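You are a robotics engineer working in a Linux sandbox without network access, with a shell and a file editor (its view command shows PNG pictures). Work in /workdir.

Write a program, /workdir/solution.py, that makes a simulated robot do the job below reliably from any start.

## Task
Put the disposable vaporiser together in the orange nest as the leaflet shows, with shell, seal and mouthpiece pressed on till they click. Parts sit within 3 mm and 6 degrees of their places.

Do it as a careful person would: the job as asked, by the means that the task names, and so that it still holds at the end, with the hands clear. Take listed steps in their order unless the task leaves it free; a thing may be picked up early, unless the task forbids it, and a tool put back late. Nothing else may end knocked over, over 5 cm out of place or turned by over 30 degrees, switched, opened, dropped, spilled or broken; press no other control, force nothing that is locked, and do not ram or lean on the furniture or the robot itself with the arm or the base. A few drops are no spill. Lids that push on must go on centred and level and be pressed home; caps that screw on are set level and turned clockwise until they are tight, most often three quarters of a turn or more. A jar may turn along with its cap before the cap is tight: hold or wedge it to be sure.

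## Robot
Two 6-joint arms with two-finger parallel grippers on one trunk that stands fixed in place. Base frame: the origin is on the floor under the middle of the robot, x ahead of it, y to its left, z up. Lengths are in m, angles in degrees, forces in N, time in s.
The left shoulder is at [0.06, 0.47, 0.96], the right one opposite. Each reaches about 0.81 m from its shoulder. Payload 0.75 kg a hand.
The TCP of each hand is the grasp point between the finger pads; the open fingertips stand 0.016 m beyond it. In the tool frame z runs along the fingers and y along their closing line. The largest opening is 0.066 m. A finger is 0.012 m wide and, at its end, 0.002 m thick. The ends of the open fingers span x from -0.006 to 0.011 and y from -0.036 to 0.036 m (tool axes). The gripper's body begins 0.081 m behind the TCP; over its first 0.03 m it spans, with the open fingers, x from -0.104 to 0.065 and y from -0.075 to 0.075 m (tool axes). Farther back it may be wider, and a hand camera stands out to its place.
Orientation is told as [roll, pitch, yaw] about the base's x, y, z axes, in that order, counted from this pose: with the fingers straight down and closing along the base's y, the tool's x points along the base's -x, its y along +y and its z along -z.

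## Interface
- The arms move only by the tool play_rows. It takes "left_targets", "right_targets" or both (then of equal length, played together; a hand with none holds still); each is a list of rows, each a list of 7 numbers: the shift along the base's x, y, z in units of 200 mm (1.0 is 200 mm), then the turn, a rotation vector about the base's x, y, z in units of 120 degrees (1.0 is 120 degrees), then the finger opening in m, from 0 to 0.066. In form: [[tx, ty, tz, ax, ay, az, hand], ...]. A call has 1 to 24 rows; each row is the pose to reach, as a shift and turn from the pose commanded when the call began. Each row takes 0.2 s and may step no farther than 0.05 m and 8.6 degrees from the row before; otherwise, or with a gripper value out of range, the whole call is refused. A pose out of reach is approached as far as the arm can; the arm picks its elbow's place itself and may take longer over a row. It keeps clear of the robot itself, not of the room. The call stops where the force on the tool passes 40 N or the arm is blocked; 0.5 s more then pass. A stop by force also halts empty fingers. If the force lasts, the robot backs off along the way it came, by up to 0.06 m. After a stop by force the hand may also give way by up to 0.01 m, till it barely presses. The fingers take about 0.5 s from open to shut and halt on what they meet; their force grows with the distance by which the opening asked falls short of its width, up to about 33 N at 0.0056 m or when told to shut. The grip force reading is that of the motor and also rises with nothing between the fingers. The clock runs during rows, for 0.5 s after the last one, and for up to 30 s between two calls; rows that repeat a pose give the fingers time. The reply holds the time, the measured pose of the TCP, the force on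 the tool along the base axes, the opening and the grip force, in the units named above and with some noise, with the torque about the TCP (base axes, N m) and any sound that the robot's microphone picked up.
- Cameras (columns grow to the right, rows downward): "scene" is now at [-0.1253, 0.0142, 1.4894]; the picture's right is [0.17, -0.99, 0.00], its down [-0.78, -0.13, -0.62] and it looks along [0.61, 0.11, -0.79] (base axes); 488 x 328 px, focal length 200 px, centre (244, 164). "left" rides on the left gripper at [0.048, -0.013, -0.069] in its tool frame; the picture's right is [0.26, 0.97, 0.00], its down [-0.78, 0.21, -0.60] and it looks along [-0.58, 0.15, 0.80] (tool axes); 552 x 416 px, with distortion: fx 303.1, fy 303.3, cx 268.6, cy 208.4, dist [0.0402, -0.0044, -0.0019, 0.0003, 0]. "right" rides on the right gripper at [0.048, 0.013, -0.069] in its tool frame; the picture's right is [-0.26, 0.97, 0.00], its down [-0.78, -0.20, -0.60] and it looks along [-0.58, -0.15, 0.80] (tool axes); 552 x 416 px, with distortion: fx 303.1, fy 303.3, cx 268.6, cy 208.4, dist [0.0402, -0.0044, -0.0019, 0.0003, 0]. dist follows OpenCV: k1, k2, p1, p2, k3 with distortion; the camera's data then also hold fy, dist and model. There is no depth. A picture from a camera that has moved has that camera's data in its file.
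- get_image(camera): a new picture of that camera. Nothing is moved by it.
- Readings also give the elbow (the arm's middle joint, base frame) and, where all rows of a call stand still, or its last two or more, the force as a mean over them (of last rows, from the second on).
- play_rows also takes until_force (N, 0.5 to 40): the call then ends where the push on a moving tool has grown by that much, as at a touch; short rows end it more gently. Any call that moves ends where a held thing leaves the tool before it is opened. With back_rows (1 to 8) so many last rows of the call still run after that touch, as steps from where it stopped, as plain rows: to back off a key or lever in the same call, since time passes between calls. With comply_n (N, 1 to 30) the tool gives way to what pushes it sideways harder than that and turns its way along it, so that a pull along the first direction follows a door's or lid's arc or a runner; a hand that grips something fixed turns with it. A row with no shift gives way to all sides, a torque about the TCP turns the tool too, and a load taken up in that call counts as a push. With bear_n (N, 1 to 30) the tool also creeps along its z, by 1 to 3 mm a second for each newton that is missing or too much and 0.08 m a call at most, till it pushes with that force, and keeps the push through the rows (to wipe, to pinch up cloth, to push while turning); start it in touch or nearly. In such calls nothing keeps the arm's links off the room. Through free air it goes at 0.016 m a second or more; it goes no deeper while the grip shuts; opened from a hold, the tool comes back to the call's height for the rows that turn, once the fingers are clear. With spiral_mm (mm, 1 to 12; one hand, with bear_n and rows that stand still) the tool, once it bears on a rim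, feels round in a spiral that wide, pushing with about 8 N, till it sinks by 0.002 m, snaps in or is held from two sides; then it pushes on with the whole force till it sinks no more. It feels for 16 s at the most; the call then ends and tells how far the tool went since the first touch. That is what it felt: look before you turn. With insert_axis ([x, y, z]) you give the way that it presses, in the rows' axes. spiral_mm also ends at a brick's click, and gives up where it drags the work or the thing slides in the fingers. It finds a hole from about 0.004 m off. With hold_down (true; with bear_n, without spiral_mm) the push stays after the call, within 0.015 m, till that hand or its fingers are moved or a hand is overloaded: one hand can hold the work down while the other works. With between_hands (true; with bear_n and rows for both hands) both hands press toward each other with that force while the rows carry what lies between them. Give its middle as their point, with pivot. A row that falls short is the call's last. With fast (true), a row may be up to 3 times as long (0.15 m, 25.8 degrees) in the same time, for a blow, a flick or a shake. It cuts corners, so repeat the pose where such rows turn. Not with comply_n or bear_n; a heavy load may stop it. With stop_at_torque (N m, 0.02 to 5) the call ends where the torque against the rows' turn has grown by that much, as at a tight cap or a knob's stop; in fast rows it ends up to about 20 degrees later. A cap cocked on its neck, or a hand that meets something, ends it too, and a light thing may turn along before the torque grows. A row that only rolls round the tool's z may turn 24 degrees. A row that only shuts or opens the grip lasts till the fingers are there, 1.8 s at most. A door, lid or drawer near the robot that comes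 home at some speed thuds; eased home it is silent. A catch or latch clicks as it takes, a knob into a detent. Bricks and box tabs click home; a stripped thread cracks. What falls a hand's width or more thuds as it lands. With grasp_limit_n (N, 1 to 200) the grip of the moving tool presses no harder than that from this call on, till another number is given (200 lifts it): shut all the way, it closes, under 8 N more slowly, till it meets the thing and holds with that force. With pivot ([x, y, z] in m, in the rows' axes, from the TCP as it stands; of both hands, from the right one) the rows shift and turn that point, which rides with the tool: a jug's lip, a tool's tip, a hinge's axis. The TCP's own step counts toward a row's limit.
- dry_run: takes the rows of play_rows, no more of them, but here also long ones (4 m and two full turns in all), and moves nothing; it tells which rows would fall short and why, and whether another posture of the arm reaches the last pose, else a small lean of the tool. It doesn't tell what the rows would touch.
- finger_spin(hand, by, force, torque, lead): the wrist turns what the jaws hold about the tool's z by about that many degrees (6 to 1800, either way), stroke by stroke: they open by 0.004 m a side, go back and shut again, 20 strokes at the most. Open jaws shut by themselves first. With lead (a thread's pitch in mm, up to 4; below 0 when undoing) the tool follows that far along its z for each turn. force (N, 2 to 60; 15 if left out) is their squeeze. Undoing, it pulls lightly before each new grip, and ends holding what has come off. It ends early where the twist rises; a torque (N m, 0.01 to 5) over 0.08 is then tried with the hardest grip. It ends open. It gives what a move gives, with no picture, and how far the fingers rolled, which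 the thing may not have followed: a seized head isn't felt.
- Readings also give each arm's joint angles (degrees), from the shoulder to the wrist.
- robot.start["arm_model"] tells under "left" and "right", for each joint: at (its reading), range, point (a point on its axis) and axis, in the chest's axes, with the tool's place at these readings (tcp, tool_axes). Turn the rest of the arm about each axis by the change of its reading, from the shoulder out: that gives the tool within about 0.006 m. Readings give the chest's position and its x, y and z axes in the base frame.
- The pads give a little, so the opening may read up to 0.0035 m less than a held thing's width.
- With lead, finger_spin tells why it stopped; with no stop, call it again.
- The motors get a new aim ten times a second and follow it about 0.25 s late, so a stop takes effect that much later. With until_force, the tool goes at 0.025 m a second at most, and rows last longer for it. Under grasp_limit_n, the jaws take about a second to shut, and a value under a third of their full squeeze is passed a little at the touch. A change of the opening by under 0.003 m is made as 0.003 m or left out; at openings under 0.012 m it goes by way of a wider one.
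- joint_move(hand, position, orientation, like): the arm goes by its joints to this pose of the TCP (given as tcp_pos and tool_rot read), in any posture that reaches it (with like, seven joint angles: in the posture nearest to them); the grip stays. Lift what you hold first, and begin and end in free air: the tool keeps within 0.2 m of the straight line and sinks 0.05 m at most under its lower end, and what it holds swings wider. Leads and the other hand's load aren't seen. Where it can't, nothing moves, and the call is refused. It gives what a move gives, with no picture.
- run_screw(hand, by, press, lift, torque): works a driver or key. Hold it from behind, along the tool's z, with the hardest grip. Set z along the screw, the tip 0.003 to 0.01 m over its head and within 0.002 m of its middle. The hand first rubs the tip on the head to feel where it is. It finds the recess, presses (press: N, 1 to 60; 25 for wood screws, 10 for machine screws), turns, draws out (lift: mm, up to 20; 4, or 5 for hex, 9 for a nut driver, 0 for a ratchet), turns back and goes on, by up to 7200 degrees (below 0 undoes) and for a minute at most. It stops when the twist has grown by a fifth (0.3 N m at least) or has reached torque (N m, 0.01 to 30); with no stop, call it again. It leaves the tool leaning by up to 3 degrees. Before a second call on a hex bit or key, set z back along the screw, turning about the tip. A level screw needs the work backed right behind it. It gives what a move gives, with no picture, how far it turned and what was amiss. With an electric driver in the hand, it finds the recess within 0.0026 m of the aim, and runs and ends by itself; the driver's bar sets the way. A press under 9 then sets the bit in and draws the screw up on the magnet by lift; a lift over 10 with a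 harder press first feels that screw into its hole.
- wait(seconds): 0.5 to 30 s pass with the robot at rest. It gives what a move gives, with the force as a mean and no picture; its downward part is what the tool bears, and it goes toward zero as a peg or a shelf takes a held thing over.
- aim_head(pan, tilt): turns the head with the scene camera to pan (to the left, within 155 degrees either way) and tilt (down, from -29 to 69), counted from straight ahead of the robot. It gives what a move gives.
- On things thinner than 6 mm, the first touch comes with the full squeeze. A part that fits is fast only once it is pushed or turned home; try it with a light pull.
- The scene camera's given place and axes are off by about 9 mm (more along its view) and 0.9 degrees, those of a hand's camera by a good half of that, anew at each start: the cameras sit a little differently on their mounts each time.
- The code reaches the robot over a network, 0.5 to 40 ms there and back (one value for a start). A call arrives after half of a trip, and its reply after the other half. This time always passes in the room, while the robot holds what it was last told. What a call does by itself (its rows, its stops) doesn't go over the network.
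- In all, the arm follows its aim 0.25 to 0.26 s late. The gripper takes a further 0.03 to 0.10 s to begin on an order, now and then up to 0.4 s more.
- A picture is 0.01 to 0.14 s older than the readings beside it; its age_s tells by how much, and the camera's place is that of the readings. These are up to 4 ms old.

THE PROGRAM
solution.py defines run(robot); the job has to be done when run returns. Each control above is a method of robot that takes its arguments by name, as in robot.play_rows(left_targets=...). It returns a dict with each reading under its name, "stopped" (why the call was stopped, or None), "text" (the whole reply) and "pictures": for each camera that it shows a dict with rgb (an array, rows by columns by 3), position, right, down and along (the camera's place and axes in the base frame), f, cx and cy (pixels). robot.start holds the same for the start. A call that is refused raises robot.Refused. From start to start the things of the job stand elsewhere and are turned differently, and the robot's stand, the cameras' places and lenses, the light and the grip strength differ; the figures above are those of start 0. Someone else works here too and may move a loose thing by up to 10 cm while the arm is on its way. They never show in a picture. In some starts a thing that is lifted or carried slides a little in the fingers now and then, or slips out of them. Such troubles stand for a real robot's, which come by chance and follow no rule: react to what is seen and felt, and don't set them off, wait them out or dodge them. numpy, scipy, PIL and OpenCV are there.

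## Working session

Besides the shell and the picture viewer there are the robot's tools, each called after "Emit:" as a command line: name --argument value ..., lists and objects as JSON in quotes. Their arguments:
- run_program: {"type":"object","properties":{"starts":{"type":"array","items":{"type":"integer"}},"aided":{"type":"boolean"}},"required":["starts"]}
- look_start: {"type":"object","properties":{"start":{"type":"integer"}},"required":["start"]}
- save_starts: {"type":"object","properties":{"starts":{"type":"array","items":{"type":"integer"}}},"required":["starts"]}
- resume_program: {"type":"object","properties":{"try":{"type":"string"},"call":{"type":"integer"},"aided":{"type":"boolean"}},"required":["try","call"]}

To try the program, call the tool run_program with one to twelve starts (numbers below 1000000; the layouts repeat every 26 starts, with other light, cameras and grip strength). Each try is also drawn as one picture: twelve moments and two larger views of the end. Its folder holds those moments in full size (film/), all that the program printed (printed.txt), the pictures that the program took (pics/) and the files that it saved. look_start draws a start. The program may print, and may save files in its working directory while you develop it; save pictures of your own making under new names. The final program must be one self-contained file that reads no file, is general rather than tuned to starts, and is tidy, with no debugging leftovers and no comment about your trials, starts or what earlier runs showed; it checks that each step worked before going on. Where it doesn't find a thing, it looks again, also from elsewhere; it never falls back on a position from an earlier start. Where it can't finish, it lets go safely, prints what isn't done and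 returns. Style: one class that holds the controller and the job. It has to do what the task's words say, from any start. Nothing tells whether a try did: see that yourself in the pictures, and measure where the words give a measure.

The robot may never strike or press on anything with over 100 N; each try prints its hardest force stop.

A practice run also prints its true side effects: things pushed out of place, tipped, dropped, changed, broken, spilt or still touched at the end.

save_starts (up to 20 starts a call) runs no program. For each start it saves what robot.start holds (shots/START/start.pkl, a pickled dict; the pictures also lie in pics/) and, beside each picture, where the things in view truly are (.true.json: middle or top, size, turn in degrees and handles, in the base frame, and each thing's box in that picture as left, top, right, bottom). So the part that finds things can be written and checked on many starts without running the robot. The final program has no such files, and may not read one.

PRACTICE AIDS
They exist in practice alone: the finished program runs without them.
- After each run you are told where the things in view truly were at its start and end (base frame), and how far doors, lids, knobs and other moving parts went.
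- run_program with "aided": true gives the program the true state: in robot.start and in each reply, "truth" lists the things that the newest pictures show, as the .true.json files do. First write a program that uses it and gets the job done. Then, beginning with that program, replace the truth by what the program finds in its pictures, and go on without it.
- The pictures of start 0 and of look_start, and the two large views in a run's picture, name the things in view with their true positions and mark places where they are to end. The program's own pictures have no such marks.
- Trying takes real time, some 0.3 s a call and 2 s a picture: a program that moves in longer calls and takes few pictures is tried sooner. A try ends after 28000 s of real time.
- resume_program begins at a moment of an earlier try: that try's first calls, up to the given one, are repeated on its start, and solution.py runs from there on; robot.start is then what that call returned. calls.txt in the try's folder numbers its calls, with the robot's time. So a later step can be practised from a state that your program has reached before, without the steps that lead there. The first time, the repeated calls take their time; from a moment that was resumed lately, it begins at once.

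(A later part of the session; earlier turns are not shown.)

```bash
cd /workdir; cat src/a_head.py src/b_shapes.py src/c_vision.py
```

```text
"""Put a disposable vaporiser together in its orange nest.

The arms are soft and their readings are off, so the job is steered by the hand cameras. Edge
models of the nest, the fingers and the parts are fitted to each picture, and one Kalman filter
learns from these fits both the arms' errors and where the parts are, on the bench or in a hand.
A planner picks arm and grasp for each part, with a stop on the bench where no single grasp will do.

Poses are 4 x 4 matrices in metres. The station frame has its origin on the bench under the middle
of the nest, x away from the robot and z up. A part's frame lies in its middle, with x along its
width, y through its thickness and z toward the mouthpiece.
"""
import re
from contextlib import suppress
from itertools import accumulate, product
from types import SimpleNamespace as Record

import cv2
import numpy as np
from numpy.linalg import inv, norm
from scipy.spatial.transform import Rotation

MM, DEG = 1e-3, np.pi / 180
X, Y, Z = range(3)


# ---------------------------------------------------------------- poses

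def shift(x=0., y=0., z=0.):
    """Pure translation; like most helpers here it also takes arrays."""
    place = np.stack(np.broadcast_arrays(x, y, z), -1)
    pose = np.tile(np.eye(4), place.shape[:-1] + (1, 1))
    pose[..., :3, 3] = place
    return pose


def spin(axis, angle):
    """Pure rotation about one of the axes."""
    pose, i, j = shift(np.zeros(np.shape(angle))), (axis + 1) % 3, (axis + 2) % 3
    pose[..., i, i] = pose[..., j, j] = np.cos(angle)
    pose[..., j, i], pose[..., i, j] = np.sin(angle), -np.sin(angle)
    return pose


def nudge(pose, step):
    """Shift a pose by step[:3] and turn it about its own origin by the rotation vector step[3:]."""
    step = np.array(step, float)
    turn = Rotation.from_rotvec(step[..., 3:]).as_matrix() @ pose[..., :3, :3]
    moved = shift(*np.moveaxis(pose[..., :3, 3] + step[..., :3], -1, 0))
    moved[..., :3, :3] = turn
    return moved


def between(a, b):
    """The step that nudges pose a onto pose b."""
    turn = Rotation.from_matrix(b[..., :3, :3] @ np.swapaxes(a[..., :3, :3], -1, -2))
    return np.concatenate([b[..., :3, 3] - a[..., :3, 3], turn.as_rotvec()], -1)


def carry(pose, points):
    return points @ np.swapaxes(pose[..., :3, :3], -1, -2) + pose[..., None, :3, 3]


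def spread(mm, degrees):
    """Standard deviations of a step."""
    return np.r_[np.ones(3) * mm * MM, np.ones(3) * degrees * DEG]


# ---------------------------------------------------------------- the arms

SIDE = {'left': -1, 'right': 1}
SHOULDER = {hand: shift(.06, -.47 * side, .96) for hand, side in SIDE.items()}
MOUNT = {hand: shift(.0478, .0127 * side, -.0686) @ spin(Z, (14.85 * side - 90) * DEG)
         @ spin(X, 36.63 * DEG) @ spin(Z, np.pi) for hand, side in SIDE.items()}
TOOL_DOWN = spin(Y, np.pi)
UPPER_ARM, ELBOW_OFFSET, FOREARM, HAND_LENGTH = .3, .06, .3, .1997
JOINT_RANGE = np.array([[-100, -70, 26, -150, 14, -165], [100, 66, 160, 150, 120, 165]]) * DEG
JOINT_STIFFNESS = np.array([43., 265, 227, 10, 37, 10])


def links(hand, q):
    """Frames of the six links, the last at the TCP, relative to the shoulder."""
    q, side = np.moveaxis(q, -1, 0), SIDE[hand]
    return list(accumulate([
        spin(Z, side * q[0]), spin(Y, q[1]), shift(ELBOW_OFFSET, 0, UPPER_ARM) @ spin(Y, q[2]),
        shift(z=FOREARM) @ spin(Z, side * q[3]), spin(Y, q[4]),
        spin(Z, side * q[5]) @ shift(z=HAND_LENGTH)], np.matmul))


def joints_for(hand, pose):
    """Joint angles for a tool pose relative to the shoulder; a pose too far off gives a straight arm."""
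    x, y, z = np.moveaxis(pose[..., :3, 3] - HAND_LENGTH * pose[..., :3, Z], -1, 0)
    upper, lean = np.hypot(ELBOW_OFFSET, UPPER_ARM), np.arctan2(ELBOW_OFFSET, UPPER_ARM)
    bend = np.arccos(np.clip((x * x + y * y + z * z - upper ** 2 - FOREARM ** 2) / (2 * upper * FOREARM), -1, 1))
    waist, elbow, side = np.arctan2(y, x), bend + lean, SIDE[hand]
    shoulder = (np.arctan2(np.hypot(x, y), z) - lean
                - np.arctan2(FOREARM * np.sin(bend), upper + FOREARM * np.cos(bend)))
    m = spin(Y, -shoulder - elbow) @ spin(Z, -waist) @ pose
    return np.stack([side * waist, shoulder, elbow, side * np.arctan2(m[..., 1, 2], m[..., 0, 2]),
                     np.arccos(np.clip(m[..., 2, 2], -1, 1)), side * np.arctan2(m[..., 2, 1], -m[..., 2, 0])], -1)


def joint_margin(q):
    return np.minimum(q - JOINT_RANGE[0], JOINT_RANGE[1] - q).min(-1)


def joint_torques(hand, frames, point, force, upto=6):
    """Torques that a force on a point of link number upto puts on the joints."""
    side, torques = SIDE[hand], []
    for k, (axis, sign) in enumerate([(Z, side), (Y, 1), (Y, 1), (Z, side), (Y, 1), (Z, side)]):
        moment = np.cross(point - frames[k][..., :3, 3], force)
        torques.append(sign * (k < upto) * (moment * frames[k][..., :3, axis]).sum(-1))
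    return np.stack(torques, -1)


def gravity_torques(hand, q):
    frames = links(hand, q)
    masses = [(2, (.04, 0, .21), .8), (3, (0, 0, .15), .75), (6, (-.005, 0, -.115), .75)]
    return sum(joint_torques(hand, frames, (frames[link - 1] @ shift(*at))[..., :3, 3], [0, 0, -9.81 * kg], link)
               for link, at, kg in masses)


def joint_play(hand, q):
    """Middle and half width of the band in which friction leaves a joint off its command."""
    reach = norm(links(hand, q)[3][:2, 3])
    return (np.array([0, 3. * reach, .31, -.01, .03, .02]) * DEG,
            np.array([.14, .42 + 1.55 * reach, .31, .11, .19, .15]) * DEG)


# ---------------------------------------------------------------- shapes, given in millimetres

BENCH, DARK, WHITE, TEAL, YELLOW, ORANGE, GREY, ANY, OTHER = range(9)


def outline(x, y, z, radius=0., at=(0, 0)):
    """A level rectangle of half sizes x and y, with round corners if a radius is given."""
    angle = (np.arange(4)[:, None] + (np.linspace(0, 1, 5) if radius else .5)) * np.pi / 2
    u = np.array([[1], [-1], [-1], [1]]) * (x - radius) + radius * np.cos(angle)
    v = np.array([[1], [1], [-1], [-1]]) * (y - radius) + radius * np.sin(angle)
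    return np.c_[u.ravel() + at[0], v.ravel() + at[1], np.full(u.size, z)]


def oval(x, y, z, power=2., at=(0, 0), corners=16):
    angle = np.arange(corners) * 2 * np.pi / corners
    unit = np.c_[np.cos(angle), np.sin(angle)]
    return np.c_[np.sign(unit) * np.abs(unit) ** (2 / power) * [x, y] + at, np.full(corners, z)]


def loft(rings, colours, tube=False):
    """A solid through the rings as (corners, triangles, their colours); a tube has no lids."""
    n, count, corners = len(rings[0]), len(rings), np.vstack(rings)
    colours = list(colours) if np.ndim(colours) else [colours] * count
    i, faces, paint = np.arange(n), [], []
    j = (i + 1) % n
    for k in range(count - (not tube)):
        a, b = k * n, (k + 1) % count * n
        faces += [np.c_[a + i, a + j, b + j], np.c_[a + i, b + j, b + i]]
        paint += [colours[k]] * 2 * n
    if not tube:
        last, hub = (count - 1) * n, np.full(n, count * n)
        corners = np.vstack([corners, rings[0].mean(0), rings[-1].mean(0)])
        faces += [np.c_[j, i, hub], np.c_[last + i, last + j, hub + 1]]
        paint += [colours[0]] * n + [colours[-1]] * n
    faces = np.vstack(faces)
    return corners, faces if np.linalg.det(corners[faces]).sum() > 0 else faces[:, ::-1], paint


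def build(solids, origin=0.):
    """One mesh in metres, with the edges that can show in a picture."""
    first = np.cumsum([0] + [len(solid[0]) for solid in solids])
    corners = (np.vstack([solid[0] for solid in solids]) - [0, 0, origin]) * MM
    faces = np.vstack([solid[1] + k for solid, k in zip(solids, first)])
    colours = np.concatenate([solid[2] for solid in solids])
    a, b, c = np.moveaxis(corners[faces], 1, 0)
    normals = np.cross(b - a, c - a)
    normals /= norm(normals, axis=1, keepdims=True) + 1e-18
    beside = {}
    for face, triangle in enumerate(faces.tolist()):
        for k in range(3):
            beside.setdefault(tuple(sorted((triangle[k], triangle[k - 1]))), []).append(face)
    ends, sides = np.array(list(beside)), np.array(list(beside.values()))
    flatness = (normals[sides[:, 0]] * normals[sides[:, 1]]).sum(1)
    border = colours[sides[:, 0]] != colours[sides[:, 1]]
    keep = (flatness < .99999) | border
    return Record(corners=corners, faces=faces, colours=colours, normals=normals,
                  ends=ends[keep], sides=sides[keep], sharp=((flatness < .82) | border)[keep])


def fixture_mesh():
    """The nest and, beside it, the core's holder."""
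    holder = (-10, 130)
    solids = [loft([outline(24.8, 51.7, z) for z in (3.8, 6)], [ANY, WHITE]),
              loft([outline(14.9, 37.8, z, at=holder) for z in (2, 3.9)], [ANY, WHITE]),
              loft([outline(x, y, z, at=holder) for x, y, z in
                    [(14, 21.9, 3.9), (14, 21.9, 24), (8.4, 14.8, 24), (8.4, 14.8, 6)]], WHITE)]
    for side in (-1, 1):
        solids.append(loft([outline(20, 4.8 - cut, z, at=(0, side * (25.2 + cut)))
                            for cut, z in [(0, 6), (0, 22), (1, 24)]], ORANGE))
        solids += [loft([outline(3.5 - cut, 5.2, z, at=(front * (16.4 + cut), side * 15.2))
                         for cut, z in [(0, 6), (0, 22), (1, 24)]], ORANGE) for front in (-1, 1)]
        solids.append(loft([oval(4, 4, z, at=(0, 45 * side)) for z in (6, 8.8)], ANY))
        solids.append(loft([oval(4, 4, z, at=(holder[0], holder[1] + 31 * side)) for z in (3.9, 6.6)], ANY))
    return build(solids)


def finger_section(z):
    """Least and greatest x and y of a finger at height z of the tool, y counted from the pad."""
    back = 18.1 - z
    return -1.43 - .357 * back, 8.55 + .2 * back, .0975 * back, 1.74 + .438 * back


def finger_mesh(gap):
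    solids = []
    for side in (-1, 1):
        sections = [(finger_section(z), z) for z in (18.1, -22, -60)]
        solids.append(loft([outline((x1 - x0) / 2, (y1 - y0) / 2, z,
                                    at=((x0 + x1) / 2, side * (gap / MM + y0 + y1) / 2))
                            for (x0, x1, y0, y1), z in sections], DARK))
    return build(solids)


def walls(*rings):
    return [outline(x, y, z, radius) for x, y, radius, z in rings]


MESHES = {
    'fixture': fixture_mesh(),
    'end cap': build([loft(walls(
        (20, 12.25, 8.7, 0), (20, 12.25, 8.7, 5.9), (17.65, 9.73, 6.6, 5.9), (17.65, 9.73, 6.6, 14.6),
        (17.3, 9.4, 6.3, 16), (14.2, 7.6, 3.3, 16), (14.2, 7.6, 3.3, 6)), DARK)], 8),
    'core': build([
        loft(walls((14, 7.5, 2, 0), (14, 7.5, 2, 38)), DARK),
        loft([oval(15.85, 9.1, z, 2.7, corners=28) for z in (38, 41.5)], WHITE),
        loft([oval(15.85 - cut, 9.2 - cut, z, 2.7, corners=28) for cut, z in [(0, 41.5), (0, 69.8), (.5, 70.3)]],
             YELLOW),
        loft([oval(1, 1, z, corners=8) for z in (70.3, 80)], WHITE)], 40),
    'shell': build([loft(walls(*[(20, 12.4, 8.8, z) for z in (0, 68, 73, 78)],
                               *[(18.8, 11.2, 7.6, z) for z in (78, 0)]),
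                         [TEAL, WHITE, TEAL, TEAL, ANY, TEAL], tube=True)], 39),
    'seal': build([
        loft(walls(*[(17.5 - cut, 10 - cut, 6.45 - cut, z) for cut, z in
                     [(2.1, 0), (0, 3.1), (0, 5), (2.3, 8.1), (0, 11.2), (0, 11.9), (1, 17.3)]]), WHITE),
        loft([oval(r, r, z) for r, z in [(4.8, 17.3), (4.8, 21), (2.4, 21), (2.4, 17.4)]],
             [WHITE, WHITE, DARK, DARK])], 10.5),
    'mouthpiece': build([loft(walls(
        (18.6, 10.9, 7.3, 13), (18.6, 10.9, 7.3, 0), (20, 12.35, 8.7, 0), (20, 12.55, 8.7, 15.8),
        (19.06, 10.8, 6.8, 18.3), (11.9, 6.2, 5.4, 25.8), (11, 4.75, 4.3, 35.25), (10.5, 4.3, 3.8, 36)), DARK)], 18),
}


# ---------------------------------------------------------------- pictures
# A scene maps names to (mesh, pose in the camera's frame).

def edge_directions(image):
    """The way that edges run at each pixel, as a vector of twice their angle that is long where they are clear."""
    across, down = (np.atleast_3d(cv2.Sobel(image, cv2.CV_32F, *order)) / 8 for order in [(1, 0), (0, 1)])
    vectors = np.dstack([(across ** 2 - down ** 2).sum(2), (2 * across * down).sum(2)])
    return cv2.GaussianBlur(vectors / ((across ** 2 + down ** 2).sum(2, keepdims=True) + 36), (0, 0), 1.2)


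def develop(shot, tint):
    """Undistort a picture and tell for each pixel how well it matches each colour."""
    f, (height, width) = shot['f'], shot['rgb'].shape[:2]
    lens = np.array([[f, 0, shot['cx']], [0, shot.get('fy', f), shot['cy']], [0, 0, 1]])
    ideal = np.array([[f, 0, shot['cx']], [0, f, shot['cy']], [0, 0, 1]])
    maps = cv2.initUndistortRectifyMap(lens, np.array(shot.get('dist', np.zeros(5)), float), None, ideal,
                                       (width, height), cv2.CV_32FC1)
    rgb = cv2.remap(shot['rgb'] / np.float32(tint), *maps, cv2.INTER_CUBIC, borderMode=cv2.BORDER_REPLICATE)
    rgb = cv2.GaussianBlur(rgb.clip(0, 250), (0, 0), .7)
    red, blue = (np.log((rgb[..., k] + 6) / (rgb[..., 1] + 6)) for k in (0, 2))
    bright = rgb.max(2)

    def over(value, limit, softness):
        return .5 + .5 * np.tanh((value - limit) / softness)

    grey = over(red, -.2, .08) * over(.22, red, .06) * over(blue, -.25, .08)
    dark = over(21, np.ptp(rgb, axis=2), 8) * over(115, bright, 30)
    teal = over(-.25, red, .12) * over(blue, -.02, .035)
    match = [over(-.17, red, .08) * (1 - teal), dark, grey * over(bright, 80, 24), teal,
             over(red, -.12, .08) * over(.26, red, .06) * over(-.24, blue, .08),
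             over(red, .22, .06) * over(-.3 * red, blue, .08), grey * over(bright, 45, 20), np.full_like(red, .5)]
    return Record(f=f, centre=ideal[:2, 2], size=np.array([width, height]), rgb=rgb, match=np.float32(match),
                  directions=edge_directions(rgb))


def project(picture, points):
    return points[..., :2] / np.maximum(points[..., 2:], MM) * picture.f + picture.centre


def rays(picture, pixels):
    return np.c_[(pixels - picture.centre) / picture.f, np.ones(len(pixels))]


def cast(scene, directions):
    """Depth, name, colour and surface normal of what each ray meets first."""
    low, high = directions[:, :2].min(0), directions[:, :2].max(0)
    planes, names, colours, normals = [], [], [], []
    for name, (mesh, pose) in scene.items():
        t = carry(pose, mesh.corners)[mesh.faces]
        flat = t[..., :2] / np.maximum(t[..., 2:], MM)
        sides = np.cross(t[:, [1, 2, 0]], t[:, [2, 0, 1]])
        volume = (sides[:, 0] * t[:, 0]).sum(1)
        k = (volume < -1e-13) & (flat.max(1) > low).all(1) & (flat.min(1) < high).all(1) & (t[..., Z].max(1) > 0)
        planes.append(sides[k] / volume[k, None, None])
        names += [name] * k.sum()
        colours.append(mesh.colours[k])
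        normals.append(mesh.normals[k] @ pose[:3, :3].T)
    planes, directions = np.float32(np.concatenate(planes + [np.zeros((1, 3, 3))])), np.float32(directions.T)
    a, b, c = (planes[:, k] @ directions for k in range(3))
    nearness = np.where((a >= 0) & (b >= 0) & (c >= 0), a + b + c, 0)
    nearness[-1] = 1e-3
    hit = nearness.argmax(0)
    return (1 / nearness[hit, np.arange(len(hit))], np.array(names + ['bench'])[hit],
            np.concatenate(colours + [[BENCH]])[hit], np.vstack(normals + [np.zeros(3)])[hit])


def visible_edges(picture, scene, name, camera):
    """Points on those edges of a body that ought to show, with the colours on their two sides."""
    mesh, pose = scene[name]
    corners = carry(pose, mesh.corners)
    facing = (((mesh.normals @ pose[:3, :3].T) * corners[mesh.faces[:, 0]]).sum(1) < 0)[mesh.sides]
    ends = corners[mesh.ends[(facing[:, 0] != facing[:, 1]) | (mesh.sharp & facing[:, 0])]]
    ends = ends[ends[..., Z].min(1) > .01]
    along = np.diff(project(picture, ends), axis=1)[:, 0]
    length = norm(along, axis=1) + 1e-9
    marks = np.arange(1, length.sum(), np.clip(length.sum() / 500, 2, 6))
    edge = np.searchsorted(np.cumsum(length), marks)
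    rest = ((np.cumsum(length)[edge] - marks) / length[edge])[:, None]
    weights = np.c_[rest, 1 - rest] / ends[edge, :, Z]
    points = (ends[edge] * weights[..., None]).sum(1) / weights.sum(1, keepdims=True)
    pixels, across = project(picture, points), (along / length[:, None])[edge, ::-1] * [1, -1]
    inside = (pixels > 4).all(1) & (pixels < picture.size - 5).all(1)
    if inside.sum() < 20:
        return None
    points, pixels, across = points[inside], pixels[inside], across[inside]
    probes = np.vstack([pixels + step * across for step in (-2.2, -.3, 0, .3, 2.2)])
    depth, names, colour, normal = cast(scene, rays(picture, probes))
    sight = rays(picture, probes) @ camera[:3, :3].T
    ahead = camera[X, 3] - camera[Z, 3] * sight[:, X] / np.minimum(sight[:, Z], -1e-6)
    colour[(colour == BENCH) & ((ahead < BENCH_FRONT) | (ahead > BENCH_BACK))] = OTHER
    depth, names, colour, light = (value.reshape(5, -1) for value in (depth, names, colour, normal @ camera[Z, :3]))
    fold = light[3] - light[1]
    shaded = (np.abs(fold) > .25) & (np.abs(light[0] - light[1]) < .25) & (np.abs(light[3] - light[4]) < .25)
    k = ((depth[1:4].max(0) > points[:, Z] - .4 * MM) & (depth[2] > points[:, Z] - .6 * MM)
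         & (names[[1, 3]] == name).any(0) & (colour[0] == colour[1]) & (colour[3] == colour[4])
         & ((colour[0] != colour[4]) | shaded))
    if name == 'fingers':
        k &= (carry(inv(pose), points)[:, Z] > -18 * MM) & (colour[0] != colour[4])
    if k.sum() < 20:
        return None
    colour[(colour == WHITE) & (light < .6) & (colour[0] != colour[4])] = GREY
    points, across = points[k], across[k]
    pull = np.c_[across, -(across * points[:, :2]).sum(1) / points[:, Z]] * picture.f / points[:, 2:]
    return Record(pixels=pixels[k], across=across, before=colour[0, k], after=colour[4, k], fold=fold[k],
                  rate=np.c_[pull, np.cross(points - pose[:3, 3], pull)])


def edge_candidates(picture, edges, radius):
    """For each edge point, the offsets and merits of the best steps in the picture across it."""
    def read(image, pixels):
        return cv2.remap(image, np.float32(pixels), None, cv2.INTER_LINEAR, borderMode=cv2.BORDER_REPLICATE)

    offsets = np.arange(-radius - 2, radius + 2.1, .5)
    line = edges.pixels[:, None] + offsets[:, None] * edges.across[:, None]
    along = edges.across[:, None, ::-1] * [1, -1]
    profile = np.mean([read(picture.rgb, line + k * along) for k in (-1.2, 0, 1.2)], 0)
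    change = profile[:, 4:-2] - profile[:, 2:-4]
    slope = norm(change, axis=2)
    left, here, right = slope[:, :-2], slope[:, 1:-1], slope[:, 2:]
    peak = (here > left) & (here >= right)
    offsets = offsets[4:-4] + peak * .25 * (left - right) / np.minimum(left - 2 * here + right, -1e-6)
    match, point = np.array([read(layer, line) for layer in picture.match]), np.arange(len(line))
    match = np.concatenate([match, [.4 - .4 * match[np.minimum(edges.before, edges.after), point]]])
    agree = (match[edges.before, point, :-8] + .12) * (match[edges.after, point, 8:] + .12)
    plain = (edges.before == edges.after)[:, None]
    agree *= ~plain | (change[:, 1:-1].sum(2) * edges.fold[:, None] > 0)
    here = here * np.where(plain & (edges.before == DARK)[:, None], 2, 1)
    merit = peak * np.clip((here - 1.5) / 9, 0, 1) * np.minimum(2 * agree, 1) * (1 - .4 * np.exp(-here / 25))
    best = np.argsort(-merit, axis=1)[:, :5]
    return np.take_along_axis(offsets, best, 1), np.take_along_axis(merit, best, 1)


def paint(picture, scene):
    """The colour that each pixel ought to have."""
    triangles, colours = [], []
    for mesh, pose in scene.values():
        t = carry(pose, mesh.corners)[mesh.faces]
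        k = (((mesh.normals @ pose[:3, :3].T) * t[:, 0]).sum(1) < 0) & (t[..., Z].min(1) > .005)
        triangles.append(t[k])
        colours.append(mesh.colours[k])
    triangles, colours = np.concatenate(triangles), np.concatenate(colours)
    pixels = np.int32(np.round(project(picture, triangles) * 16))
    image = np.zeros(picture.size[::-1], np.uint8)
    for k in np.lexsort((-norm(triangles.mean(1), axis=1), colours == ORANGE)):
        cv2.fillConvexPoly(image, pixels[k], int(colours[k]), shift=4)
    return image


def slide(picture, scene, name, radius):
    """The shift in pixels at which a body's colours and outline fit the picture best, and how well."""
    colours = paint(picture, {name: scene[name]})
    near = cv2.dilate(np.uint8(colours > 0), np.ones((9, 9), np.uint8))
    x, y, width, height = cv2.boundingRect(near)
    if not width:
        return np.zeros(2), 0.

    def window(image, beyond):
        framed = cv2.copyMakeBorder(image, *[radius] * 4, cv2.BORDER_CONSTANT, value=beyond)
        return np.float32(framed[y:y + height + 2 * radius, x:x + width + 2 * radius])

    hidden = window(paint(picture, {'fingers': scene['fingers']}), 0) > 0
    hidden &= name != 'fingers'
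    colours, near = colours[y:y + height, x:x + width], near[y:y + height, x:x + width] > 0
    borders = edge_directions(np.float32(colours) * 50)
    score = cv2.matchTemplate(window(picture.directions, 0) * ~hidden[..., None], borders, cv2.TM_CCORR)
    score *= .5 / (norm(borders, axis=2).sum() + 1)
    for colour in np.unique(colours):
        layer = picture.match[colour] if colour else 1 - picture.match[np.bincount(colours[colours > 0]).argmax()]
        score += .5 / near.sum() * cv2.matchTemplate(np.where(hidden, np.float32(.4), window(layer, .4)),
                                                     np.float32(near & (colours == colour)), cv2.TM_CCORR)
    row, column = np.unravel_index(score.argmax(), score.shape)
    return np.array([column, row]) - radius, score.max()


def fit(picture, scene, name, covariance, camera):
    """Fit a body's edges to the picture, near its pose in the scene."""
    mesh, expected = scene[name]
    prior, step, random = inv(covariance), np.zeros(6), np.random.default_rng(0)
    edges = visible_edges(picture, scene, name, camera)
    unseen = Record(points=0, quality=0., merit=0., surprise=0.)
    if edges is None:
        return unseen
    stages = [(14, (4, 3, 2, 2, 1.5), 50), (8, (2.5, 2, 1.5, 1, 1), 25), (4, (1.5, 1, 1), 8), (3, (1, .8, .8), 1)]
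    blur = np.mean((edges.rate @ covariance * edges.rate).sum(1)) ** .5
    if blur > 4:
        moved, _ = slide(picture, scene, name, int(min(4 * blur, 110)))
        step = np.linalg.solve(edges.rate.T @ edges.rate / 50 + prior, edges.rate.T @ edges.across @ moved / 50)
        stages.insert(0, (28, (8, 6, 4, 3, 2, 2), 80))
    for radius, widths, tries in stages:
        edges = visible_edges(picture, {**scene, name: (mesh, nudge(expected, step))}, name, camera)
        if edges is None:
            return unseen
        offsets, merits = edge_candidates(picture, edges, radius)
        rate, trust = edges.rate, 1.2 * min(1, 200 / len(offsets))
        scatter = inv(prior + rate.T @ rate / len(rate) / (radius / 5) ** 2)
        moves = random.normal(size=(tries, 6)) @ np.linalg.cholesky(scatter).T
        moves[0] = 0
        for width in widths:
            misses = offsets - (moves @ rate.T)[..., None]
            support = merits * np.exp(-.5 * (misses / width) ** 2)
            misses = np.take_along_axis(misses, support.argmax(2)[..., None], 2)[..., 0]
            support = support.max(2)
            weights = trust * support / width ** 2
            score = trust * support.sum(1) - .5 * ((step + moves) @ prior * (step + moves)).sum(1)
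            information = rate.T * weights[:, None] @ rate
            gradient = weights * misses @ rate - (step + moves) @ prior
            moves += np.linalg.solve(information + prior, gradient[..., None])[..., 0]
        step = step + moves[score.argmax()]
    contrast = (edges.before != edges.after) * np.where(np.maximum(edges.before, edges.after) == OTHER, .4, 1)
    noise = inv(information[0] + np.diag(spread(200, 200) ** -2))
    return Record(pose=nudge(expected, step), beyond=noise @ prior @ step, noise=noise, points=contrast.sum(),
                  quality=(support[0] > .2) @ contrast / max(contrast.sum(), 20), merit=support[0].mean(),
                  surprise=(step @ prior @ step) ** .5)
```

```bash
cd /workdir; cat src/d_station.py src/e_job.py
```

```text
# ---------------------------------------------------------------- the station and the parts

def box(x, y, z):
    """A box from its extents in millimetres, as (pose, half sizes)."""
    extent = np.array([x, y, z]) * MM
    return shift(*extent.mean(1)), np.diff(extent)[:, 0] / 2


FURNITURE = [box((86, 280), (0, 138), (0, 50)), box((76, 286), (-10, 147), (50, 88)),     # reject bin
             box((66, 260), (-388, -60), (0, 66)), box((80, 260), (-370, -80), (66, 94)),   # control panel
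             box((255, 420), (-400, 150), (0, 450)),                                        # display, leaflet
             box((55, 240), (-620, -422), (0, 94)),                                         # tester
             box((200, 400), (185, 585), (0, 235))]                                         # drawers
ROBOT_DECK = box((-300, 192), (-700, 700), (790, 845))      # in the robot's frame
BENCH_FRONT, BENCH_BACK = -200 * MM, 70 * MM               # the clear strip of the bench
FIXTURE = [box((-25, 25), (-52, 52), (0, 8)), box((-25, 5), (92, 168), (0, 6)), box((-24, 4), (108, 152), (0, 24))]
FIXTURE += [box(x, side * np.array(y)[::side], (0, 24)) for side in (-1, 1)
            for x, y in [((-20, 20), (20.4, 30)), ((-20, -12.9), (10, 20.4)), ((12.9, 20), (10, 20.4))]]
ACROSS = spin(Z, -90 * DEG)
CORE_IN_HOLDER = shift(-10 * MM, 130 * MM, 46 * MM) @ ACROSS


def part(colour, size, foot, rims, tilts, grips, clicks=0, press_gap=0):
    """A part that sits foot over the bench when home, having passed rims at these heights above that.

    It can rest at the tilts; it is laid out at the first. A grip is (closing axis, width there, x
    and z of the spot, how far the fingertips reach past the spot, its drawback); the hand may come
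    to it from any side. Once the part is home, so many clicks have been heard in all. It is pressed
    from above, by fingertips that stand press_gap apart on a diagonal.
    """
    grasps, widths, drawbacks, presses = [], [], [], []
    for (axis, width, x, z, past, drawback), lean, flip in product(grips, range(0, 360, 10), (0, np.pi)):
        grasps.append(shift(x * MM, 0, (z - size[Z] / 2) * MM) @ spin(Z, (axis == X) * np.pi / 2)
                      @ spin(Y, lean * DEG) @ TOOL_DOWN @ spin(Z, flip) @ shift(-2 * MM, 0, (past - 17) * MM))
        widths.append(width * MM)
        drawbacks.append(drawback)
    for diagonal, lean, flip in product((-40, 40), range(-30, 31, 5), (0, np.pi)):
        turn = spin(Z, diagonal * DEG) @ spin(Y, lean * DEG) @ TOOL_DOWN @ spin(Z, flip)
        tip = 3.5 - np.clip(20 * turn[Z, X], -3, 3)
        presses.append(shift(z=size[Z] / 2 * MM) @ turn @ shift(-tip * MM, 0, -17.5 * MM))
    return Record(colour=colour, half=np.array(size) * MM / 2, seat=shift(z=(foot + size[Z] / 2) * MM) @ ACROSS,
                  rims=np.array(rims) * MM, tilts=tilts, grasps=np.array(grasps), widths=np.array(widths),
                  drawbacks=np.array(drawbacks), clicks=clicks, presses=np.array(presses), press_gap=press_gap * MM)


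PARTS = {
    'end cap': part(DARK, (40, 24.5, 16), foot=6, rims=[18], tilts=(0, 106, 180, 90),
                    grips=[*((Y, 19.5, x, 12, 1.5, 0) for x in (-3, 0, 3)),
                           (X, 35.3, 0, 12, 1.5, 0), (X, 40, 0, 3, 2, 0)]),
    'core': part(YELLOW, (32, 18.4, 80), foot=12, rims=[10], tilts=(87, 0),
                 grips=[(Y, 18.4, 0, 59, 10, 0), (X, 31.7, 0, 56, 4, 2)]),
    'shell': part(TEAL, (40, 24.8, 78), foot=12.5, rims=[71, 10], tilts=(90, 0, 180), clicks=1, press_gap=29,
                  grips=[(X, 40, 0, 42, 7, 0), (X, 40, 0, 60, 5, 1), (X, 40, 0, 20, 6, 1), (Y, 24.8, 0, 66, 10, 1)]),
    'seal': part(WHITE, (35, 20, 21), foot=83.5, rims=[8], tilts=(0, 90, 180, 139), clicks=2,
                 grips=[(Y, 20, 0, 14, 3, 0), (X, 35, 0, 14, 3, 0), (X, 35, 0, 8, 3, 0)]),
    'mouthpiece': part(DARK, (40, 25, 36), foot=90.5, rims=[11], tilts=(113, 0, 90), clicks=3,
                       grips=[(X, 40, 0, 9, 5, 0), (X, 23, 0, 30, 2, 0), (Y, 25, 0, 11, 6, 0)]),
}


def at_nest(pose):
    return norm(pose[:2, 3]) < 15 * MM


def in_fixture(pose):
    return at_nest(pose) or at_nest(inv(CORE_IN_HOLDER) @ pose)


def resting(name, tilt, x=0., y=0., yaw=0.):
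    """A part's pose on the bench."""
    lean = spin(X, tilt * DEG)
    return shift(x, y, -carry(lean, MESHES[name].corners)[:, Z].min()) @ spin(Z, yaw) @ lean


def may_lean(name, pose):
    """Whether a loose part is so near to the fixture or the furniture that it may be propped up on them."""
    below = carry(pose, box_points(PARTS[name].half)) * [1, 1, 0]
    return min(distance(below, *block).min() for block in FIXTURE + FURNITURE) < 4 * MM


def come_to_rest(name, pose):
    """The pose at rest that is nearest to the one seen."""
    if may_lean(name, pose):
        return pose
    options = [resting(name, side * tilt, *pose[:2, 3], np.arctan2(pose[Y, X], pose[X, X]))
               for tilt in PARTS[name].tilts for side in (1, -1)]
    return min(options, key=lambda option: norm(between(pose, option)[3:]))


def play_at_rest(name, pose, mm, degrees):
    """Deviations for a part that lies loose."""
    height, tilt = (2.5, 6) if may_lean(name, pose) else (.3, .4)
    return spread(np.array([mm, mm, height]), np.array([tilt, tilt, degrees]))


def hand_model():
    """Points on the shut hand in the tool frame, the side to which each opens, and the room that it needs."""
    rows = []
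    for z in (18, 14, 10, 6, 1, -5, -12, -20, -30, -42, -55, -68):
        x0, x1, y0, y1 = finger_section(max(z, -36))
        rows += [(x, side * y, z, side, max(0, -z - 5) / 12) for side in (-1, 1)
                 for x in np.linspace(min(x0, -3), x1 + 5 * (z < -36), 3) for y in (y0, y1 + 12 * (z < -60))]
    rail = product((-24, 0, 24), np.linspace(-75, 75, 11), (-81, -105))
    housing = product((-104, -78, -52), (-26, 0, 26), (-88, -112, -135))
    camera = product((38, 65), (-28, 0, 28), (-64, -92))
    rows += [(*point, 0, 5) for point in (*rail, *housing, *camera)]
    rows = np.array(rows + [(0, 0, z, 0, 45) for z in (-130, -165, -200)])
    return Record(points=rows[:, :3] * MM, opens=np.outer(rows[:, 3], [0, .5, 0]), room=rows[:, 4] * MM)


HAND = hand_model()


def box_points(half):
    return np.array(list(product(*[(-h, 0, h) for h in half])))


def distance(points, pose, half):
    """How far points are outside of a box."""
    beyond = np.abs(carry(inv(pose), points)) - half
    return norm(np.maximum(beyond, 0), axis=-1) + np.minimum(beyond.max(-1), 0)


def clearance(points, room, boxes, enough=30 * MM):
    """The least free distance of each set of points from the bench and the boxes, counted up to enough."""
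    flat, room = points.reshape(-1, 3), np.broadcast_to(room, points.shape[:-1]).ravel()
    underside = flat[:, Z] - room
    free = np.minimum(underside, enough)
    for pose, half in boxes:
        extent = np.abs(pose[:3, :3]) @ half + enough
        k = np.flatnonzero(underside < pose[Z, 3] + extent[Z])
        for axis in (Y, X):
            k = k[np.abs(flat[k, axis] - pose[axis, 3]) < extent[axis] + room[k]]
        free[k] = np.minimum(free[k], distance(flat[k], pose, half) - room[k])
    return free.reshape(points.shape[:-1]).min(-1)

# ---------------------------------------------------------------- the job

WIDE_OPEN = .066
TAKE_GAP, LEAVE_GAP = 13 * MM, 7 * MM       # how much wider than a part the fingers open
HOVER = 45 * MM
STOP_COST = 2.5
PARKED = np.array([12, -22, 118, 0, 84, 12]) * DEG
PAD = shift(2 * MM, 0, 12 * MM)             # what a slipping part swings about, in the tool's frame
SLIPPED = spread(np.array([3, .7, 3]), np.array([3, 8, 3]))
ARM_ERRORS = {'zero': np.full(6, 2 * DEG), 'sag': np.array([0, .1, .2, .8, .8, .8]) * DEG + 1e-6,
              'base': spread(5, .5), 'drift': spread(.6, .2), 'mount': spread(6.5, np.array([.4, .4, .5]))}


Stuck = type('Stuck', (Exception,), {})     # the job cannot go on
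Hitch = type('Hitch', (Stuck,), {})         # a step went wrong and can be tried again


class VaporiserJob:
    def __init__(self, robot):
        self.robot, self.reading = robot, robot.start
        self.arms = {hand: Record(command=None, aim=None, trend=np.zeros(6), trim=np.zeros(6), grip=WIDE_OPEN,
                                  tint=np.ones(3), looked_from=np.zeros(6), halted=False) for hand in SIDE}
        keys = [*product(SIDE, ARM_ERRORS), 'station', *PARTS]
        self.slot = {key: slice(6 * k, 6 * k + 6) for k, key in enumerate(keys)}
        self.state, self.covariance = np.zeros(6 * len(keys)), np.zeros((6 * len(keys),) * 2)
        for hand, kind in product(SIDE, ARM_ERRORS):
            self.restart((hand, kind), ARM_ERRORS[kind])
        self.anchor = {'station': shift(.47, .03, .76)}
        self.holder, self.working, self.home, self.clicks = {}, None, [], 0
        self.tried, self.fallen = {name: [] for name in PARTS}, set()

    def call(self, control, **arguments):
        """Use one of the robot's controls, keeping its readings and counting the parts that click home."""
        self.reading = {**self.reading, **getattr(self.robot, control)(**arguments)}
        for sound in re.findall(r'snap|click|pop', ' '.join(re.findall(r'heard:.*', self.reading['text']))):
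            self.clicks = max(0, self.clicks + (-1 if sound == 'pop' else 1))
        return self.reading

    # ---- what is believed

    def restart(self, key, deviations):
        slot = self.slot[key]
        self.state[slot] = self.covariance[slot] = self.covariance[:, slot] = 0
        self.covariance[slot, slot] = np.diag(deviations ** 2)

    def believe(self, name, pose, deviations, holder=None):
        """Take a part to be at this pose, in the station's frame or in that of its holder."""
        self.anchor[name], self.holder[name] = pose, holder
        self.restart(name, deviations)

    def doubt(self, key, deviations):
        self.covariance[self.slot[key], self.slot[key]] += np.diag(deviations ** 2)

    def local(self, name, state=None):
        return nudge(self.anchor[name], (self.state if state is None else state)[..., self.slot[name]])

    def read_joints(self, hand):
        pose = shift(*self.reading[f'{hand}_tcp_pos'])
        pose[:3, :3] = Rotation.from_euler('xyz', self.reading[f'{hand}_tool_rot'], degrees=True).as_matrix()
        return joints_for(hand, inv(SHOULDER[hand]) @ pose @ TOOL_DOWN)

    def tool(self, hand, q=None, state=None):
        """Where the tool truly is when the joints read q."""
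        q, state = self.read_joints(hand) if q is None else q, self.state if state is None else state
        zero, sag, base, drift = (state[..., self.slot[hand, kind]] for kind in ('zero', 'sag', 'base', 'drift'))
        reached = links(hand, q + zero + sag * gravity_torques(hand, q))[-1]
        return nudge(inv(self.local('station', state)) @ nudge(SHOULDER[hand], base) @ reached, drift)

    def joints(self, hand, pose):
        """What the joints have to read for the tool to be truly at this pose."""
        q = joints_for(hand, inv(SHOULDER[hand]) @ self.local('station') @ pose)
        for _ in range(3):
            q = joints_for(hand, links(hand, q)[-1] @ inv(self.tool(hand, q)) @ pose)
        return q

    def mount(self, hand, state=None):
        return nudge(MOUNT[hand], (self.state if state is None else state)[..., self.slot[hand, 'mount']])

    def camera(self, hand, state=None):
        return self.tool(hand, state=state) @ self.mount(hand, state)

    def where(self, name, state=None):
        holder = self.holder[name]
        return self.tool(holder, state=state) @ self.local(name, state) if holder else self.local(name, state)

    def in_view(self, hand, name, state=None):
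        if name == 'fingers':
            return inv(self.mount(hand, state))
        return inv(self.camera(hand, state)) @ (np.eye(4) if name == 'fixture' else self.where(name, state))

    def sensitivity(self, hand, name, state):
        """How a body's pose in the camera's frame changes with each number of the state."""
        poses = self.in_view(hand, name, np.vstack([state, state + 1e-6 * np.eye(len(state))]))
        return between(poses[0], poses[1:]).T / 1e-6

    # ---- seeing

    def snap(self, hand):
        arm, q, slot = self.arms[hand], self.read_joints(hand), self.slot[hand, 'drift']
        kept = .98 * np.exp(-norm(q - arm.looked_from))
        arm.looked_from = q
        self.state[slot] *= kept
        self.covariance[slot] *= kept
        self.covariance[:, slot] *= kept
        self.doubt((hand, 'drift'), ARM_ERRORS['drift'] * (1 - kept ** 2) ** .5)
        return develop(self.call('get_image', camera=hand)['pictures'][hand], arm.tint)

    def scene(self, hand):
        meshes = {**MESHES, 'fingers': finger_mesh(self.reading[f'{hand}_finger_gap'])}
        return {name: (meshes[name], self.in_view(hand, name)) for name in ('fingers', 'fixture', *self.holder)}

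    def match(self, hand, picture, name):
        rate = self.sensitivity(hand, name, self.state)
        covariance = rate @ self.covariance @ rate.T + np.diag(spread(.15, .1) ** 2)
        return fit(picture, self.scene(hand), name, covariance, self.camera(hand))

    def learn(self, hand, name, found):
        """Iterated Kalman update from one fit."""
        state, noise = self.state, found.noise + np.diag(spread(.1, .1 if name == 'fixture' else .3) ** 2)
        for _ in range(3):
            rate = self.sensitivity(hand, name, state)
            gain = self.covariance @ rate.T @ inv(rate @ self.covariance @ rate.T + noise)
            miss = between(self.in_view(hand, name, state), found.pose) + found.beyond
            state = self.state + gain @ (miss + rate @ (state - self.state))
        keep = np.eye(len(state)) - gain @ rate
        self.state, self.covariance = state, keep @ self.covariance @ keep.T + gain @ noise @ gain.T

    def accept(self, hand, name, found, quality):
        """Learn from a fit if it is good enough."""
        good = found.quality > quality and found.surprise < 7
        if good:
            self.learn(hand, name, found)
        return good

    def measure(self, hand, picture, name):
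        return self.accept(hand, name, self.match(hand, picture, name), .4 if name in PARTS else .55)

    def orient(self, hand):
        """Take a picture and learn from the landmarks in it where the camera is."""
        picture = self.snap(hand)
        for name in ['fixture'] + [name for name in ('core', 'shell') if name in self.home][-1:]:
            self.measure(hand, picture, name)
        return picture

    def look(self, hand, name, quality=.4):
        """Take a picture and tell whether a part was seen; a clearly better fit some way off means it has moved."""
        def worth(fitted):
            return fitted.quality + .5 * np.log(fitted.merit + .02) - .05 * fitted.surprise

        self.doubt(name, spread(.15, .2))
        picture, holder, pose = self.orient(hand), self.holder[name], self.local(name)
        found = self.match(hand, picture, name)
        best = worth(found) + .28, found, (self.anchor[name], self.state.copy(), self.covariance.copy())
        swings = (0, -12, 12, -24, 24) if holder and (found.quality < .6 or found.surprise > 3.5) else (0,)
        for swing in swings:
            self.believe(name, PAD @ spin(Y, swing * DEG) @ inv(PAD) @ pose,
                         SLIPPED if holder else play_at_rest(name, pose, 7, 12), holder)
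            moved = self.match(hand, picture, name)
            if worth(moved) - .003 * abs(swing) > best[0] and moved.quality > .55 and moved.merit > .27:
                best = worth(moved), moved, (self.anchor[name], self.state.copy(), self.covariance.copy())
        _, found, (self.anchor[name], self.state, self.covariance) = best
        return self.accept(hand, name, found, quality)

    # ---- moving

    def play(self, hand, commands):
        """Run through joint commands."""
        arm, path = self.arms[hand], []
        for last, q in zip([arm.command, *commands], commands):
            step = between(*links(hand, np.array([last, q]))[-1])
            count = int(max(norm(step[:3]) / .04, norm(step[3:]) / (7.5 * DEG))) + 1
            path += list(np.linspace(last, q, count + 1)[1:])
        for first in range(0, len(path), 24):
            chunk = np.array(path[first:first + 24])
            steps = between(links(hand, arm.command)[-1], links(hand, chunk)[-1]) / spread(200, 120)
            rows = np.c_[steps, np.full(len(chunk), arm.grip)].tolist()
            stopped = self.call('play_rows', **{f'{hand}_targets': rows})['stopped']
            arm.command = chunk[-1]
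            if stopped:
                arm.command, arm.aim, arm.halted = self.read_joints(hand), self.read_joints(hand), True
                raise Hitch(f'the {hand} arm was stopped')

    def follow(self, hand, path):
        """Make the joints pass through these readings, leading each by its friction."""
        arm, commands = self.arms[hand], []
        for q in np.clip(path, *JOINT_RANGE):
            trend = np.clip(arm.trend + (q - arm.aim) / (.03 * DEG), -1, 1)
            middle, half = joint_play(hand, q)
            if np.abs(trend - arm.trend).max() > .5:
                commands.append(arm.aim - middle + trend * half)
            commands.append(q - middle + trend * half)
            arm.aim, arm.trend = q, trend
        self.play(hand, commands + commands[-1:] * 2)

    def take_command(self, hand):
        """Make the commanded pose known, by a joint move to where the arm already is."""
        arm, q = self.arms[hand], self.read_joints(hand)
        q = q - joint_play(hand, q)[0]
        pose = SHOULDER[hand] @ links(hand, q)[-1]
        angles = Rotation.from_matrix((pose @ TOOL_DOWN)[:3, :3]).as_euler('xyz', degrees=True)
        self.call('joint_move', hand=hand, position=pose[:3, 3].tolist(), orientation=angles.tolist(),
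                  like=np.insert(q / DEG, 2, 0).tolist())
        arm.command, arm.aim, arm.trend, arm.halted = q, self.read_joints(hand), np.zeros(6), False

    def glide(self, hand, pose, stride=8 * MM):
        """Go straight to a pose."""
        start = self.tool(hand, self.arms[hand].aim)
        step = between(start, nudge(pose, self.arms[hand].trim))
        count = int(max(norm(step[:3]) / stride, norm(step[3:]) / (4 * DEG))) + 1
        path = self.joints(hand, nudge(start, np.linspace(0, 1, count + 1)[1:, None] * step))
        self.follow(hand, path)

    def steer(self, hand, pose, gain):
        """Trim the aim by what the tool is off a pose."""
        arm, limit = self.arms[hand], spread(3, 1.5)
        arm.trim = np.clip(arm.trim + gain * between(self.tool(hand), pose), -limit, limit)

    def settle(self, hand, pose, tolerance):
        """Go to a pose and trim the aim till the tool is there; height counts less."""
        for _ in range(5):
            self.glide(hand, pose)
            miss = between(self.tool(hand), pose)
            if norm(miss[:3] * [1, 1, .5]) < tolerance and norm(miss[3:]) < DEG:
                break
            self.steer(hand, pose, .6)

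    def set_grip(self, hand, gap):
        arm = self.arms[hand]
        arm.grip = float(np.clip(gap, 0, WIDE_OPEN))
        self.play(hand, [arm.command] * 3)

    def obstacles(self, *skipped):
        deck = (inv(self.local('station')) @ ROBOT_DECK[0], ROBOT_DECK[1])
        return FURNITURE + FIXTURE + [deck] + [(self.where(name), PARTS[name].half) for name in self.holder
                                               if name not in skipped and not self.holder[name]]

    def held(self, hand):
        return next((name for name, holder in self.holder.items() if holder == hand), None)

    def room_for(self, hand, poses):
        """The clearance of the hand, as it is now and with what it holds, at these tool poses."""
        points, room = HAND.points + HAND.opens * self.reading[f'{hand}_finger_gap'], HAND.room
        name = self.held(hand)
        if name:
            load = carry(self.local(name), box_points(PARTS[name].half))
            points, room = np.vstack([points, load]), np.r_[room, np.full(len(load), 2 * MM)]
        return clearance(carry(poses, points), room, self.obstacles())

    def travel(self, hand, goal):
        """Go to the joint readings goal, raising the arm on the way as far as it takes to stay clear."""
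        if self.working not in (None, hand):
            self.park(self.working)
        self.working, start, routes = hand, self.arms[hand].aim, []
        self.arms[hand].trim = np.zeros(6)
        ends = self.tool(hand, np.array([start, goal]))
        for lift in np.array([0, 20, 40, 60, 85, 110, 140, 180, 240]) * MM:
            raised = self.joints(hand, shift(z=np.maximum(ends[:, Z, 3].min() + lift - ends[:, Z, 3], 0)) @ ends)
            corners = [start, *raised.clip(*JOINT_RANGE), goal] if lift else [start, goal]
            path = np.vstack([np.linspace(a, b, int(norm((b - a) * [3, 3, 2.5, 1, 1.3, 1]) / (9 * DEG)) + 2)[1:]
                              for a, b in zip(corners, corners[1:])])
            room = self.room_for(hand, self.tool(hand, np.vstack([start, path])))
            away = np.minimum(np.arange(len(room)), np.arange(len(room))[::-1])
            wanted = np.minimum(min(room[0], room[-1]) - MM + 4 * MM * away, 30 * MM)
            routes.append((min((room - wanted).min(), 0), -lift, path))
            if routes[-1][0] == 0:
                break
        self.follow(hand, max(routes, key=lambda route: route[:2])[2])

    def park(self, hand):
        self.travel(hand, PARKED)
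        self.working = None

    def view(self, hand, target, distance, toward=(0, 0, -1), yaw=None):
        """Aim the hand's camera at a point from as near to the given direction as the arm allows."""
        lean, heading, roll = np.reshape(np.meshgrid([0, 12, 24, 36, 48], range(0, 360, 30), range(0, 360, 30)),
                                         (3, -1)) * DEG
        turns = spin(Z, heading) @ spin(Y, lean) @ spin(Z, roll - heading) @ TOOL_DOWN
        for distance in distance * np.array([1, 1.2, 1.45]):
            focus = self.mount(hand) @ shift(0, -.24 * distance, .97 * distance)
            poses = shift(*target) @ turns @ shift(*-focus[:3, 3])
            sight = (target - (poses @ self.mount(hand))[:, :3, 3]) / distance
            q = self.joints(hand, poses)
            cost = np.arccos(sight @ toward / norm(toward) * .999) + .08 * norm(q - self.arms[hand].aim, axis=1)
            if yaw is not None:
                cost += 1 - np.cos(roll - yaw)
            cost[(joint_margin(q) < 4 * DEG) | (self.room_for(hand, poses) < 25 * MM)] = np.inf
            if cost.min() < np.inf:
                self.travel(hand, q[cost.argmin()])
                if self.arms[hand].grip < WIDE_OPEN and not self.held(hand):
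                    self.set_grip(hand, WIDE_OPEN)
                return True
        return False
```

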